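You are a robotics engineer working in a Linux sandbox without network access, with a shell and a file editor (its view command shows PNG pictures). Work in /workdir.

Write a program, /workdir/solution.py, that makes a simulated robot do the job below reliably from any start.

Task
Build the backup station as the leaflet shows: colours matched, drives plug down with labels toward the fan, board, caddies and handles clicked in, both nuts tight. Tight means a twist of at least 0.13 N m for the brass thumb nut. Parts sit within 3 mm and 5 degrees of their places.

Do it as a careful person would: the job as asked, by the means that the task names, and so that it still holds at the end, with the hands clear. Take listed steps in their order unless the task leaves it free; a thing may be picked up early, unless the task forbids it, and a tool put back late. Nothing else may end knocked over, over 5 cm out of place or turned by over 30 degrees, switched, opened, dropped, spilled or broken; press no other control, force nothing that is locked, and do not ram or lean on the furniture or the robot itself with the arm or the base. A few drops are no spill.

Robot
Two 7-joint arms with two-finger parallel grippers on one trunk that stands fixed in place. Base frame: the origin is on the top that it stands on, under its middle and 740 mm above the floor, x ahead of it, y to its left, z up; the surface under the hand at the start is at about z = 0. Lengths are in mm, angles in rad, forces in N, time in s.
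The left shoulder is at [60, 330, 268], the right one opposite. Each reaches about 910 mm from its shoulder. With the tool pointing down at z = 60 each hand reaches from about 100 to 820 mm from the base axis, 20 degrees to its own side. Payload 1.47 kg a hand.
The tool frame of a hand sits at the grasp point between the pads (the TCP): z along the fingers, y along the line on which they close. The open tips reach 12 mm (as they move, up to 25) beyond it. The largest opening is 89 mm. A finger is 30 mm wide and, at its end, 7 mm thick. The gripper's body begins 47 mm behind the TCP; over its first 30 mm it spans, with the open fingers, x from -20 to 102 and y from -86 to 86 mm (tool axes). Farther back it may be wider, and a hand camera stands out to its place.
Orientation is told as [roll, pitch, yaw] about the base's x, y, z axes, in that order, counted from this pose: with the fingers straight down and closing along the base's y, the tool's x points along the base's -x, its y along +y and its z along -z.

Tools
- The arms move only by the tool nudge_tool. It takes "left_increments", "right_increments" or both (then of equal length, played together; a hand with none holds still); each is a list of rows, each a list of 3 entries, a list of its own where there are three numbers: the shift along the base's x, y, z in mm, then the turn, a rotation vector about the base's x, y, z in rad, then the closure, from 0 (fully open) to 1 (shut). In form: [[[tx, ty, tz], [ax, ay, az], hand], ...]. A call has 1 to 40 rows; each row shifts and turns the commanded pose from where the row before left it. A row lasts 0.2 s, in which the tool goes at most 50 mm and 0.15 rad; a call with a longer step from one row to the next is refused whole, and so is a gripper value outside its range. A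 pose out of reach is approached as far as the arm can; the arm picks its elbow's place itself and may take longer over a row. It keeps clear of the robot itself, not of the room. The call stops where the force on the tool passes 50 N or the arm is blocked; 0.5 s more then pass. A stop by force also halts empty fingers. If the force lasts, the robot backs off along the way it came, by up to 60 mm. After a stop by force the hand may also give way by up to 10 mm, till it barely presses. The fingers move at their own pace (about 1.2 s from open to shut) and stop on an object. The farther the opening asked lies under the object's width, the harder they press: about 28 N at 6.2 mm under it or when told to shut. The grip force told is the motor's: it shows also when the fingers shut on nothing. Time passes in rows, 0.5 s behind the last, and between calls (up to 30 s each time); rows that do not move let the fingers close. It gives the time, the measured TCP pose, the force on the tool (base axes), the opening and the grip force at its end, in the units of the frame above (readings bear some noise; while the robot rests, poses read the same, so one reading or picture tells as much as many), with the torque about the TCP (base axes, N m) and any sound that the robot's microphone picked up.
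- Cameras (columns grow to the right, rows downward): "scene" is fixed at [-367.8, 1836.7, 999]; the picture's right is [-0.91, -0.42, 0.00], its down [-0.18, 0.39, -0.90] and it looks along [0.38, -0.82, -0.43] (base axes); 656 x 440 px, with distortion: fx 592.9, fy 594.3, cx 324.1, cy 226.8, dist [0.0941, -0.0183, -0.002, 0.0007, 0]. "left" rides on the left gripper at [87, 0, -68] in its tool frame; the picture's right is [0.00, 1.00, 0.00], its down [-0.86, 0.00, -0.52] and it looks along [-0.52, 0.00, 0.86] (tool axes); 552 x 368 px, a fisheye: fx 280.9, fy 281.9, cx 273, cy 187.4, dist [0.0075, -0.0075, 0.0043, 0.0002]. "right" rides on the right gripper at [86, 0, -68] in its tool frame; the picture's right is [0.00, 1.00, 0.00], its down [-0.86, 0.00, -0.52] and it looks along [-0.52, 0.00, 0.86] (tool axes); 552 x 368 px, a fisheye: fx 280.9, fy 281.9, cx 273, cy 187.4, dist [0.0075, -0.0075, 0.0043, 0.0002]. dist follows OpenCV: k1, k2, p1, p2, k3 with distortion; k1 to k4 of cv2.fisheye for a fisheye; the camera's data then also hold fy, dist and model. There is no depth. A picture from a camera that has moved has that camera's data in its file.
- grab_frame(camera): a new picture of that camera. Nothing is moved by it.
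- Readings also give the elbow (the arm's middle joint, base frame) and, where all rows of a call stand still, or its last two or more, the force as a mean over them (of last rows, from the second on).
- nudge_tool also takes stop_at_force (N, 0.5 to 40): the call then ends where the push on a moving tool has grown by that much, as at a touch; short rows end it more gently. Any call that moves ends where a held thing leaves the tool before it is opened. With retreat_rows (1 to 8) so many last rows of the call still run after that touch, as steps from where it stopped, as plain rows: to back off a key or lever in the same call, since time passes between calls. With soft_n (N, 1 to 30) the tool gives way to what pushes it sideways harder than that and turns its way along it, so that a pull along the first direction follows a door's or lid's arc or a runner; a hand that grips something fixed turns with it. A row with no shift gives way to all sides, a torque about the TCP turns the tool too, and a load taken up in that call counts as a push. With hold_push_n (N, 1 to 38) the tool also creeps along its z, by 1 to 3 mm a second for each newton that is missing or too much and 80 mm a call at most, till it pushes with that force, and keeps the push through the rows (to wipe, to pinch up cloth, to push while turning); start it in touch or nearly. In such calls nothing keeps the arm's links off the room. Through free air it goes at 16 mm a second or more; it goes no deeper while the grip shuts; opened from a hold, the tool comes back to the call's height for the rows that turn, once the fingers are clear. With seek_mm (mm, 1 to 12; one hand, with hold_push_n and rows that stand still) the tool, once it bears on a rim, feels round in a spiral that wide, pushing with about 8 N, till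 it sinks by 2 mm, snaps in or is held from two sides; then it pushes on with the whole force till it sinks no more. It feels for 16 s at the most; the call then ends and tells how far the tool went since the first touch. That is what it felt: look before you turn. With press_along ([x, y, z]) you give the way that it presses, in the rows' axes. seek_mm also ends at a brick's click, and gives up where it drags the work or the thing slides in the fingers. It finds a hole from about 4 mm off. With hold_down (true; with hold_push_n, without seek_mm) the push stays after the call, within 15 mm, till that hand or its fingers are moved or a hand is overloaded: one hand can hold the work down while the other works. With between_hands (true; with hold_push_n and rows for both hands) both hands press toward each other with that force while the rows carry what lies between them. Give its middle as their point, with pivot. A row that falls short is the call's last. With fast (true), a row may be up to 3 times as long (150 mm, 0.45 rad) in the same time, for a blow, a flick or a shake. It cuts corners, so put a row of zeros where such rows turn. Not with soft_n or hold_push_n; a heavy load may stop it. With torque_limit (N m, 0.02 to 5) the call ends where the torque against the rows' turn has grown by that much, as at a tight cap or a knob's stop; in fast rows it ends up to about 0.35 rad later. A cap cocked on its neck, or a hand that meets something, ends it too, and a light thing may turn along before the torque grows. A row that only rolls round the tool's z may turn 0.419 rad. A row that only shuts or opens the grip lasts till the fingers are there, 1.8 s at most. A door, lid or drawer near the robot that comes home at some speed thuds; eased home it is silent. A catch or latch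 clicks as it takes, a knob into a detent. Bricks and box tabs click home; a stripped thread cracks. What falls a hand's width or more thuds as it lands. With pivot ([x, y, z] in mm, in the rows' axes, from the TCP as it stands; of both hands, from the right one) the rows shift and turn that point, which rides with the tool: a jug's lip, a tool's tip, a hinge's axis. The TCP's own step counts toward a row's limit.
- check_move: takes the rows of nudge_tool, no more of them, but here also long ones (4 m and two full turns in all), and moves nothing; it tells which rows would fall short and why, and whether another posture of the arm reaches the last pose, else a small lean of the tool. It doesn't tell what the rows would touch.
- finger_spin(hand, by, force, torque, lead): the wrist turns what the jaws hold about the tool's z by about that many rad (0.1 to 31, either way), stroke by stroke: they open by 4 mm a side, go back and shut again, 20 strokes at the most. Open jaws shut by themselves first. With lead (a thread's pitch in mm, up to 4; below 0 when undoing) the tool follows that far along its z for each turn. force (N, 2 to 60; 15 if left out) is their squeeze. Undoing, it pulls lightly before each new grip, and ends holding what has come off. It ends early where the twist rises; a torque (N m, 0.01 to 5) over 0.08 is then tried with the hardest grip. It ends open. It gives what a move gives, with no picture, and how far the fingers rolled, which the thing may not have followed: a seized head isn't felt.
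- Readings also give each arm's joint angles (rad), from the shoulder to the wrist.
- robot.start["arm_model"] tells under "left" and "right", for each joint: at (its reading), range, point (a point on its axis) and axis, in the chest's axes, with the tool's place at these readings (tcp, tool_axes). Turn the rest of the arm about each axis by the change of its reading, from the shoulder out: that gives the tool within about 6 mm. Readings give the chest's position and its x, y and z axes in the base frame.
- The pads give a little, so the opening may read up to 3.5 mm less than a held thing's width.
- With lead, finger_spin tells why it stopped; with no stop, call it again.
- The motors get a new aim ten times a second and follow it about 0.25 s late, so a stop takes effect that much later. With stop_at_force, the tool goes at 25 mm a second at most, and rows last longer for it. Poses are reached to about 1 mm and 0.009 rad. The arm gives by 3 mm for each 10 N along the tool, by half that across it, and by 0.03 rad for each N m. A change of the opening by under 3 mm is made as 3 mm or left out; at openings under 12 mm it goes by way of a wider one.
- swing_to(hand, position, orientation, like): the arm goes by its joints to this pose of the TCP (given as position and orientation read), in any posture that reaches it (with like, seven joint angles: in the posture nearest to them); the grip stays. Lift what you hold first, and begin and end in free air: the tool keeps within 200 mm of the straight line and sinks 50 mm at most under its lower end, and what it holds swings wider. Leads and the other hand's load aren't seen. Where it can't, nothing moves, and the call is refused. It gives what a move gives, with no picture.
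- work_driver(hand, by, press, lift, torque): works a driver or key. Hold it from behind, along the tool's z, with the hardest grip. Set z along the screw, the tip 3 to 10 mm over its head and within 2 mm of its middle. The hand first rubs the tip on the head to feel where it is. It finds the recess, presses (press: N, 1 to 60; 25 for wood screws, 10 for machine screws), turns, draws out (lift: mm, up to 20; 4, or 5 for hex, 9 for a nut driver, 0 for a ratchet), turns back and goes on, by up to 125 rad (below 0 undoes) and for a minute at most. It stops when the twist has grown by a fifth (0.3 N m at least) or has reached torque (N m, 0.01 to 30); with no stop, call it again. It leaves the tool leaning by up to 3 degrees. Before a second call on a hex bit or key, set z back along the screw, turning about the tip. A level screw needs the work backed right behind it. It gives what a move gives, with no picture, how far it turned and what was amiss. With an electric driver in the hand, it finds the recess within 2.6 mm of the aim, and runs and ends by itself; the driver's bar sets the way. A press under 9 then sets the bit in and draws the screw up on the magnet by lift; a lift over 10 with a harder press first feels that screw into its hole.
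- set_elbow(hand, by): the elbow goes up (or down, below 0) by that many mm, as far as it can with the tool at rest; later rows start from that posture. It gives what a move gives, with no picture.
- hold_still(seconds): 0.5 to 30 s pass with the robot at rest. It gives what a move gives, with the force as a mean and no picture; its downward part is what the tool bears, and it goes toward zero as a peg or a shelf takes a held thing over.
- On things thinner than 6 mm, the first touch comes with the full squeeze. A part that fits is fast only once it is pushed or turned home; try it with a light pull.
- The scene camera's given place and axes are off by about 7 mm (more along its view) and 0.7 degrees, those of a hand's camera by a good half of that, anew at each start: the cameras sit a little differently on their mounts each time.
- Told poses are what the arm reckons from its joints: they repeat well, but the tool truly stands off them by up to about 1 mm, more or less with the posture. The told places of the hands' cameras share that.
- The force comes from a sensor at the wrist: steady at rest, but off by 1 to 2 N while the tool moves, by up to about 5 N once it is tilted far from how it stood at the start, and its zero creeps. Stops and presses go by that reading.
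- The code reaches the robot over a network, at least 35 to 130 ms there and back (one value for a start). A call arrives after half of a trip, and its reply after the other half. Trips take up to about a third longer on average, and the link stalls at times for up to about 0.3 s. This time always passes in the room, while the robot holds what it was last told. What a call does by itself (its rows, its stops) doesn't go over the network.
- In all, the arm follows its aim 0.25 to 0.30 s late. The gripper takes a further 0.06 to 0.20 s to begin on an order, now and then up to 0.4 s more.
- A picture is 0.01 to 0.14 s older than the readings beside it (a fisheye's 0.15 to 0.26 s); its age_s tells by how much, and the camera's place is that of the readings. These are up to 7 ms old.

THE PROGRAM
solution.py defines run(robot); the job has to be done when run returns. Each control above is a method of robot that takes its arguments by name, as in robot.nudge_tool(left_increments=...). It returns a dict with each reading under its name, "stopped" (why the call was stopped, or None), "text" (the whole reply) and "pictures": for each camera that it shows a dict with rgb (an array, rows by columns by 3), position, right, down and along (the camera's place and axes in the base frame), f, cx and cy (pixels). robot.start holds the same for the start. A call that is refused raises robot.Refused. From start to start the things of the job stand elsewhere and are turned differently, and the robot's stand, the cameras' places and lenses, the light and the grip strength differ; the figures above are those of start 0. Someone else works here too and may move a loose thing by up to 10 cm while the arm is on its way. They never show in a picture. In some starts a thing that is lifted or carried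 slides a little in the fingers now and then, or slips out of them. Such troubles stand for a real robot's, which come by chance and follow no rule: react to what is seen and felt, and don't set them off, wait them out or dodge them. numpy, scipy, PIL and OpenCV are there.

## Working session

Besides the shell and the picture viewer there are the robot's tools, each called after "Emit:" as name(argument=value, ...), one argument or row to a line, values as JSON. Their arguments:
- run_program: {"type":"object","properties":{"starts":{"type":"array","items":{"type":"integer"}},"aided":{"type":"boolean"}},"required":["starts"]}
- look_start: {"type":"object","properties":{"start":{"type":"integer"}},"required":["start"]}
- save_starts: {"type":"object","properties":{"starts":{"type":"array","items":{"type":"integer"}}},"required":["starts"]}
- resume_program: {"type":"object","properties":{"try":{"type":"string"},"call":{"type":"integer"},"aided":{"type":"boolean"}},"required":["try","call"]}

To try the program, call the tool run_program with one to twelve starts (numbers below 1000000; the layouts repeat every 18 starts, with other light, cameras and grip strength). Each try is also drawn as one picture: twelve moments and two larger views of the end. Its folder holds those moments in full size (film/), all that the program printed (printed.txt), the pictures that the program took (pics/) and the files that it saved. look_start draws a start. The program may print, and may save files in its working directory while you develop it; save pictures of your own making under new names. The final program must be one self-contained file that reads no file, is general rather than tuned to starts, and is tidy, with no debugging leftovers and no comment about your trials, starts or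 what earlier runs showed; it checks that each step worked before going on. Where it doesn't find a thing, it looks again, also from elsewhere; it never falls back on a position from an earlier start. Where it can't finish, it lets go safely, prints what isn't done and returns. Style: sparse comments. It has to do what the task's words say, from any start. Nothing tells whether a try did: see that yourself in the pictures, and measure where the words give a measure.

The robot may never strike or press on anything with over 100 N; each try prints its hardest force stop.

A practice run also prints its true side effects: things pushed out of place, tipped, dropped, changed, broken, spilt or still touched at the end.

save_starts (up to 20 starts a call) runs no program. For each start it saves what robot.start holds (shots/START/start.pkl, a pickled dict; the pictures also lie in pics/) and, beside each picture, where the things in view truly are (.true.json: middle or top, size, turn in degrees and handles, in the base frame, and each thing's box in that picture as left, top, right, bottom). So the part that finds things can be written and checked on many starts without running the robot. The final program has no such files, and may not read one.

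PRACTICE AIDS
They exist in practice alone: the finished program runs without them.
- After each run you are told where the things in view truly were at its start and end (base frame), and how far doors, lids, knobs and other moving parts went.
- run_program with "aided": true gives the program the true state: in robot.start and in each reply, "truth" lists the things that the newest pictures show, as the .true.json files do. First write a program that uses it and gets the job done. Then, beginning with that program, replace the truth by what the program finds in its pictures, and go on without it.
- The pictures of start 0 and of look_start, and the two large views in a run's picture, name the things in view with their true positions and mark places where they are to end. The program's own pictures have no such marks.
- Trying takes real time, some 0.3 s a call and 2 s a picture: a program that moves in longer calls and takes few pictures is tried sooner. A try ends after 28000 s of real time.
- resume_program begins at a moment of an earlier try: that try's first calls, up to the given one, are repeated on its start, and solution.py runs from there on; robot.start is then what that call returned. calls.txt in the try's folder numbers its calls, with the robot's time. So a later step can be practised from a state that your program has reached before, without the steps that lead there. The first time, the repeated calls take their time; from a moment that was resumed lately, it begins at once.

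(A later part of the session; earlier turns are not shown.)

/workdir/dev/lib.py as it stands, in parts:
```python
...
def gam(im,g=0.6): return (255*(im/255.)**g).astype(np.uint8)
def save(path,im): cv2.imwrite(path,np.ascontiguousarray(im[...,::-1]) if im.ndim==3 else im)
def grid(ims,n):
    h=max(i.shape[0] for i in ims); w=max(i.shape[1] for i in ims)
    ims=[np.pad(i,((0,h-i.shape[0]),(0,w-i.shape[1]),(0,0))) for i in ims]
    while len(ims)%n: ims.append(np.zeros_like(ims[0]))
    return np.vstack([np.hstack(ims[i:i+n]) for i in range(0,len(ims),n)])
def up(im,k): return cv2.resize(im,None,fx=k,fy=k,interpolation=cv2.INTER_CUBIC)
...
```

View /tmp/a.png

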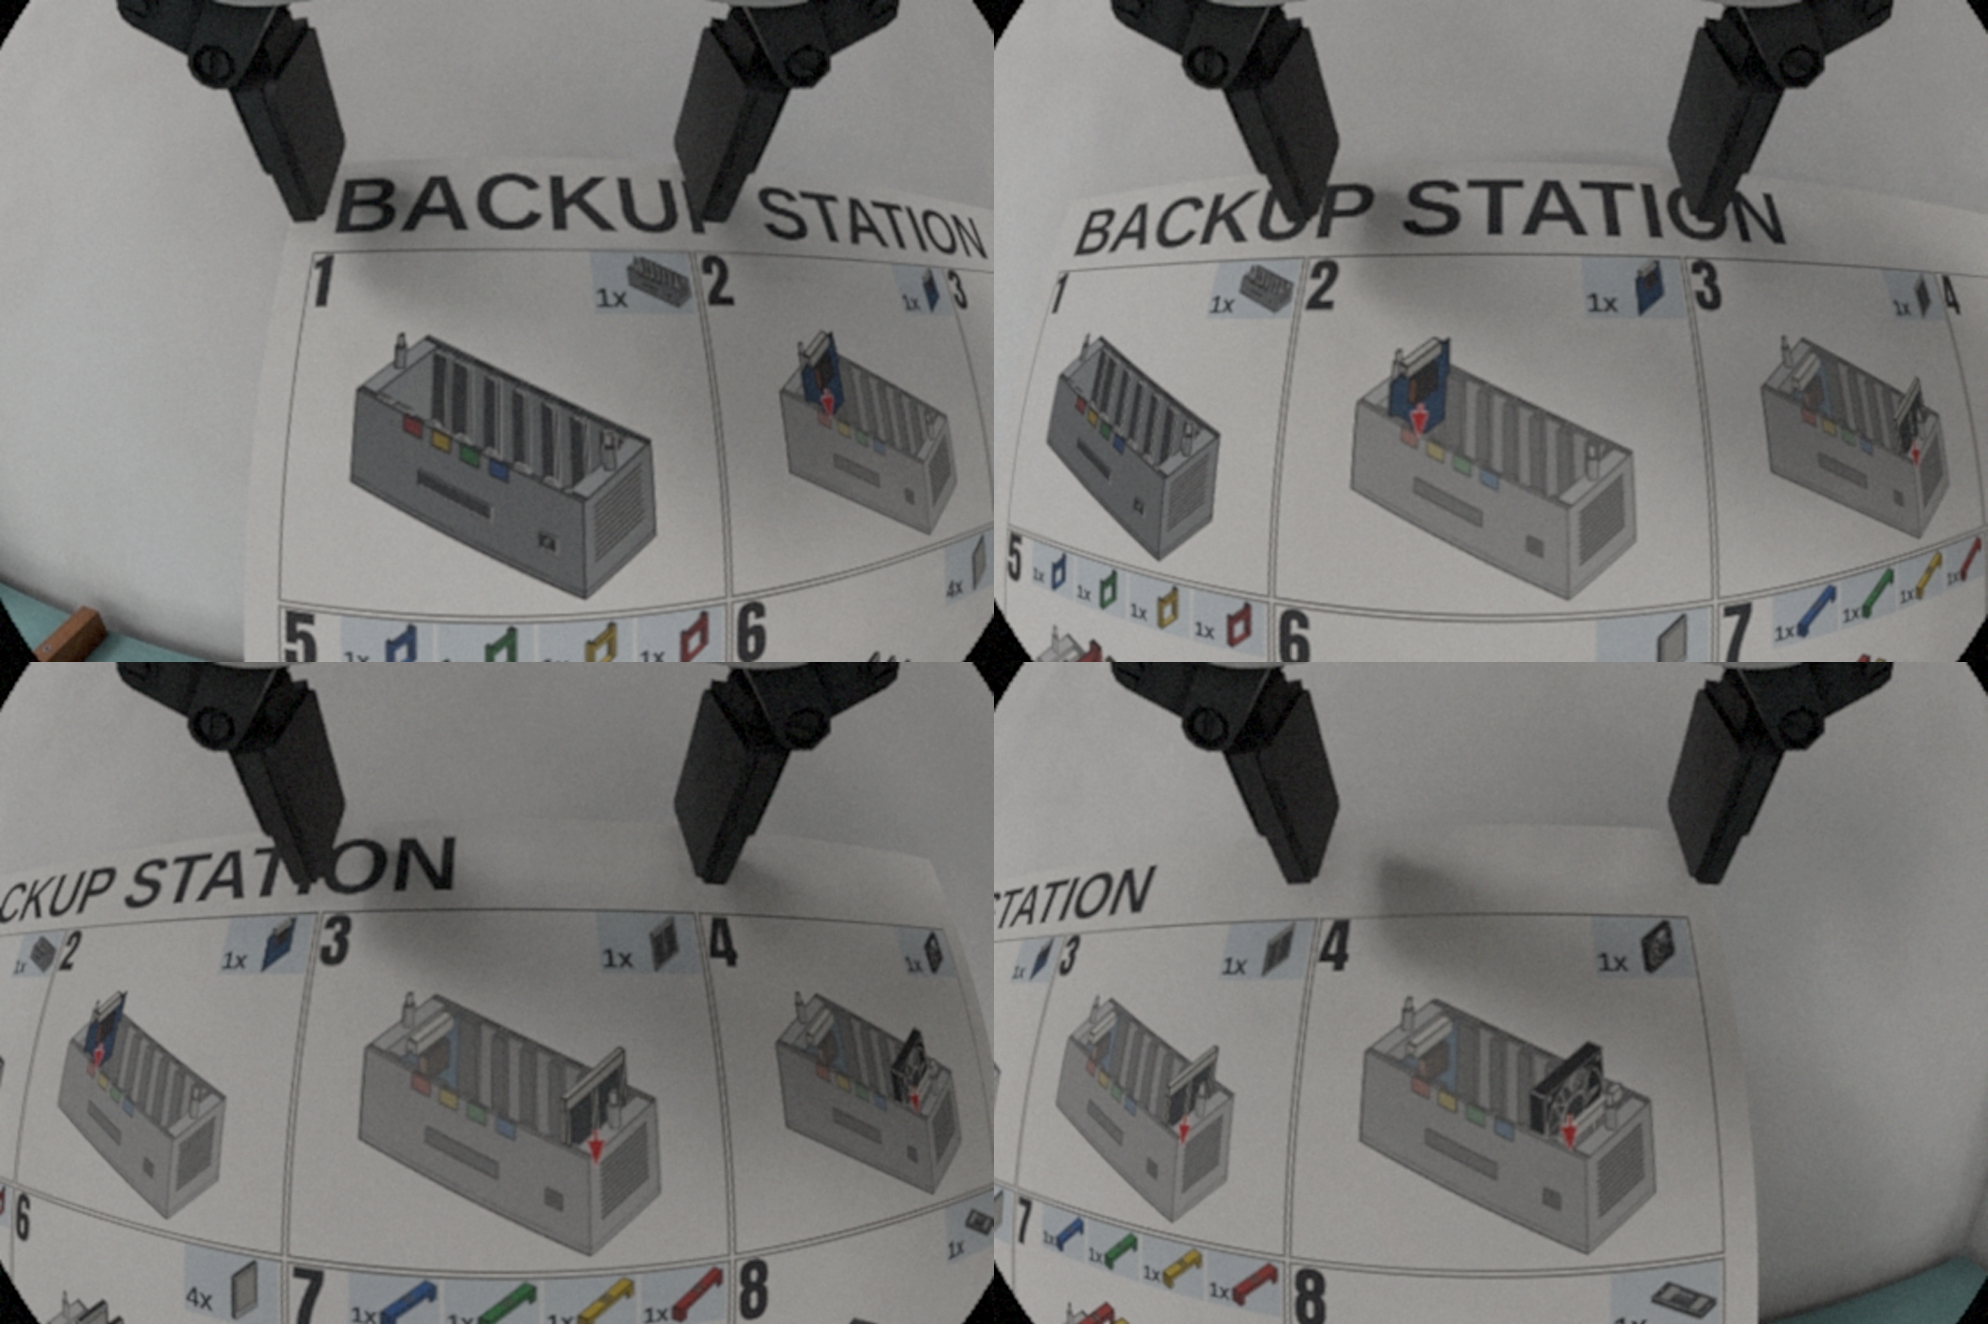

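View /tmp/b.png

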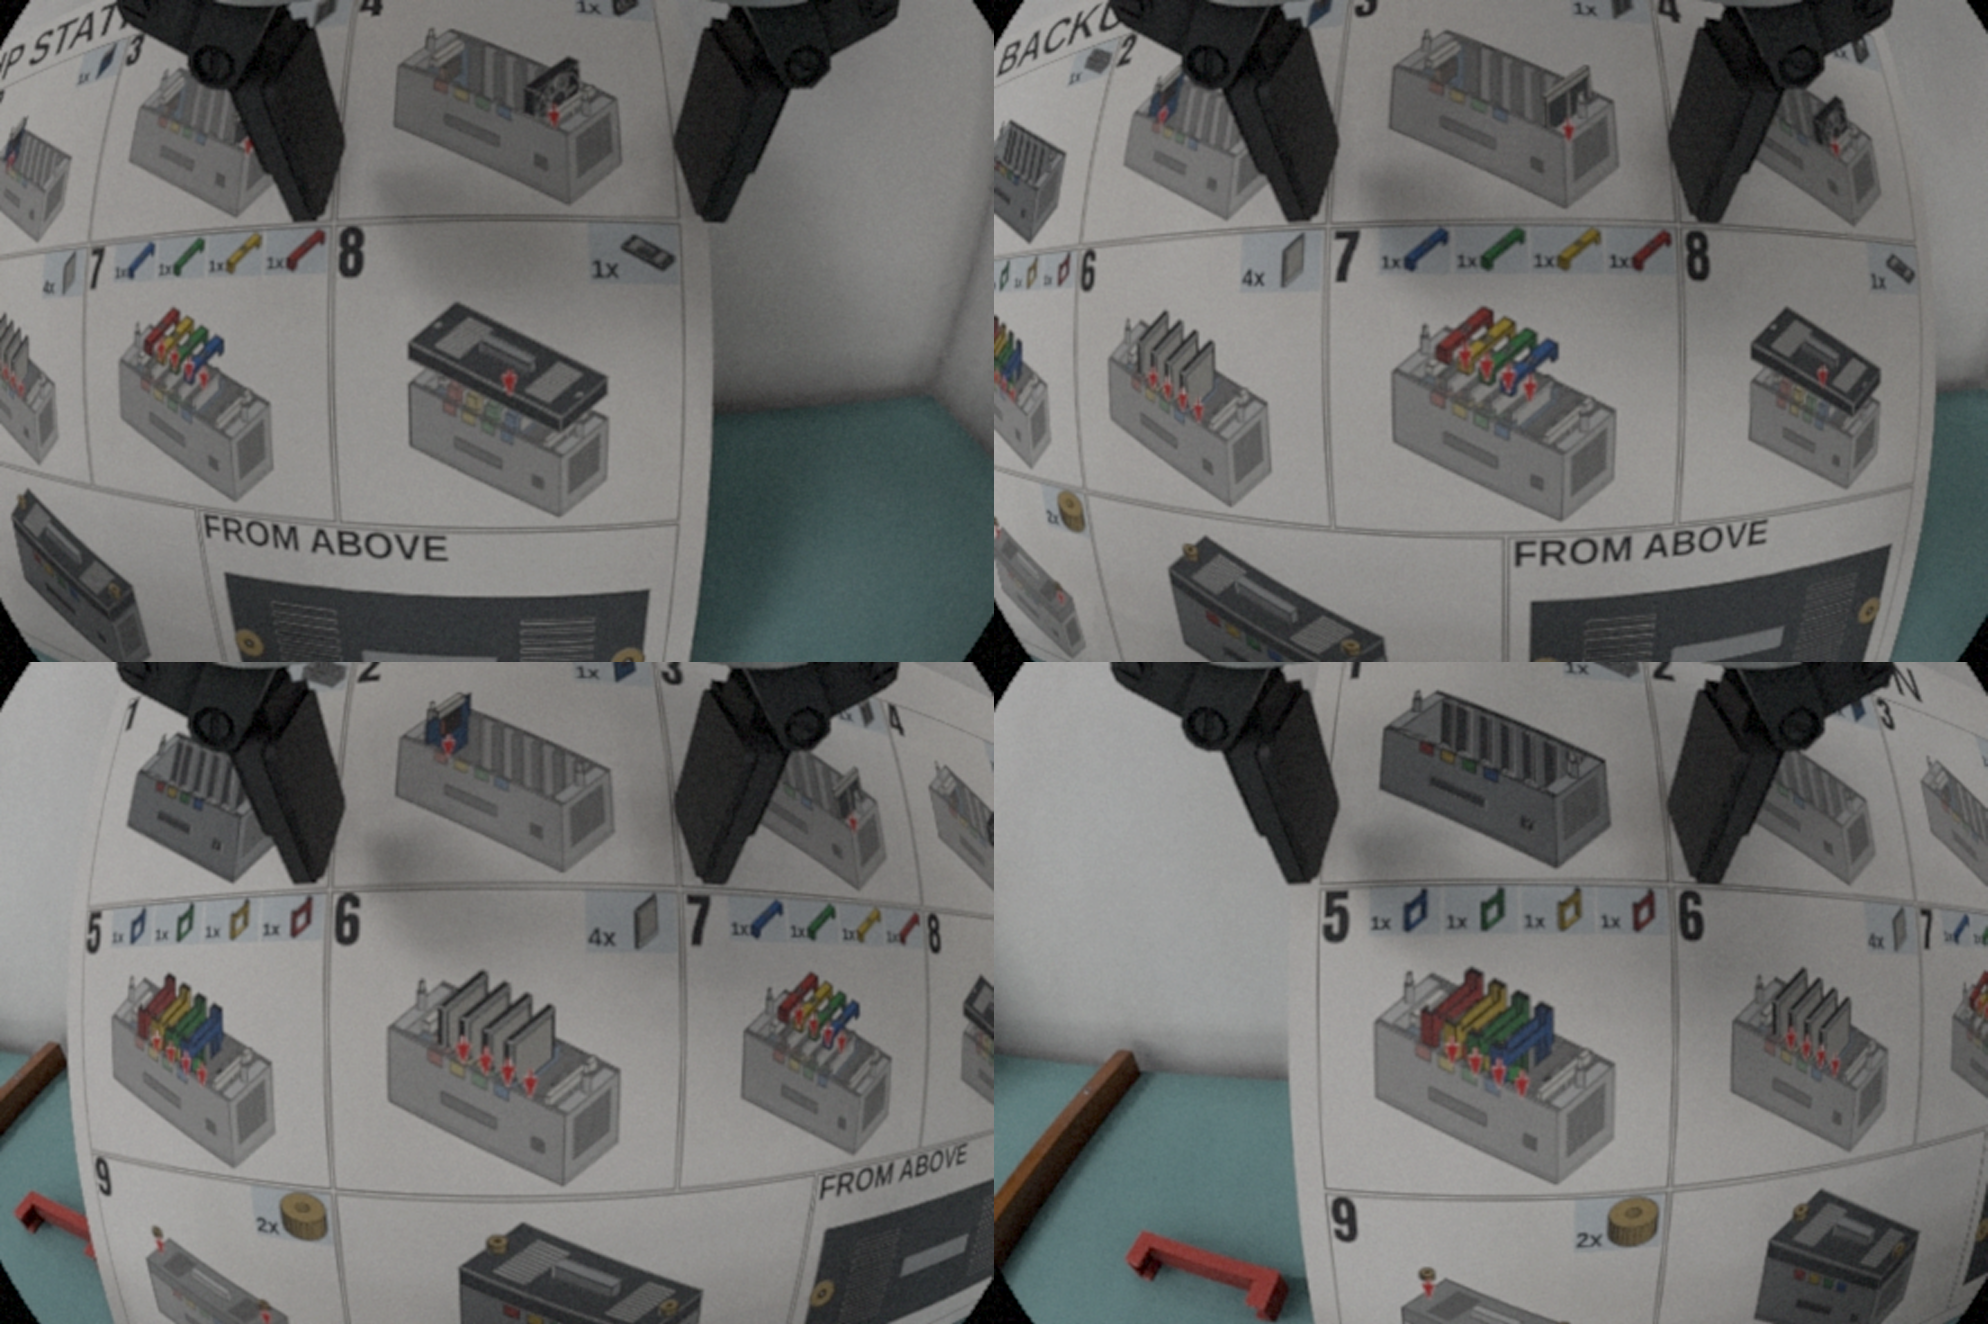

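```bash
cd /workdir; python3 -c "
import sys; sys.path.insert(0,'dev')
from lib import *
S=pickle.load(open('runs/003_start0/shots.pkl','rb'))
ims=[up(gam(p['rgb'][::-1,::-1],0.55),1.8) for t,p,l in S]
save('/tmp/a.png',grid(ims[8:14],2)); save('/tmp/b.png',grid(ims[14:18]+ims[19:21],2)); save('/tmp/c.png',grid(ims[21:27],2));save('/tmp/d.png',grid(ims[28:32],2))
"
```

```text
(no output)
```

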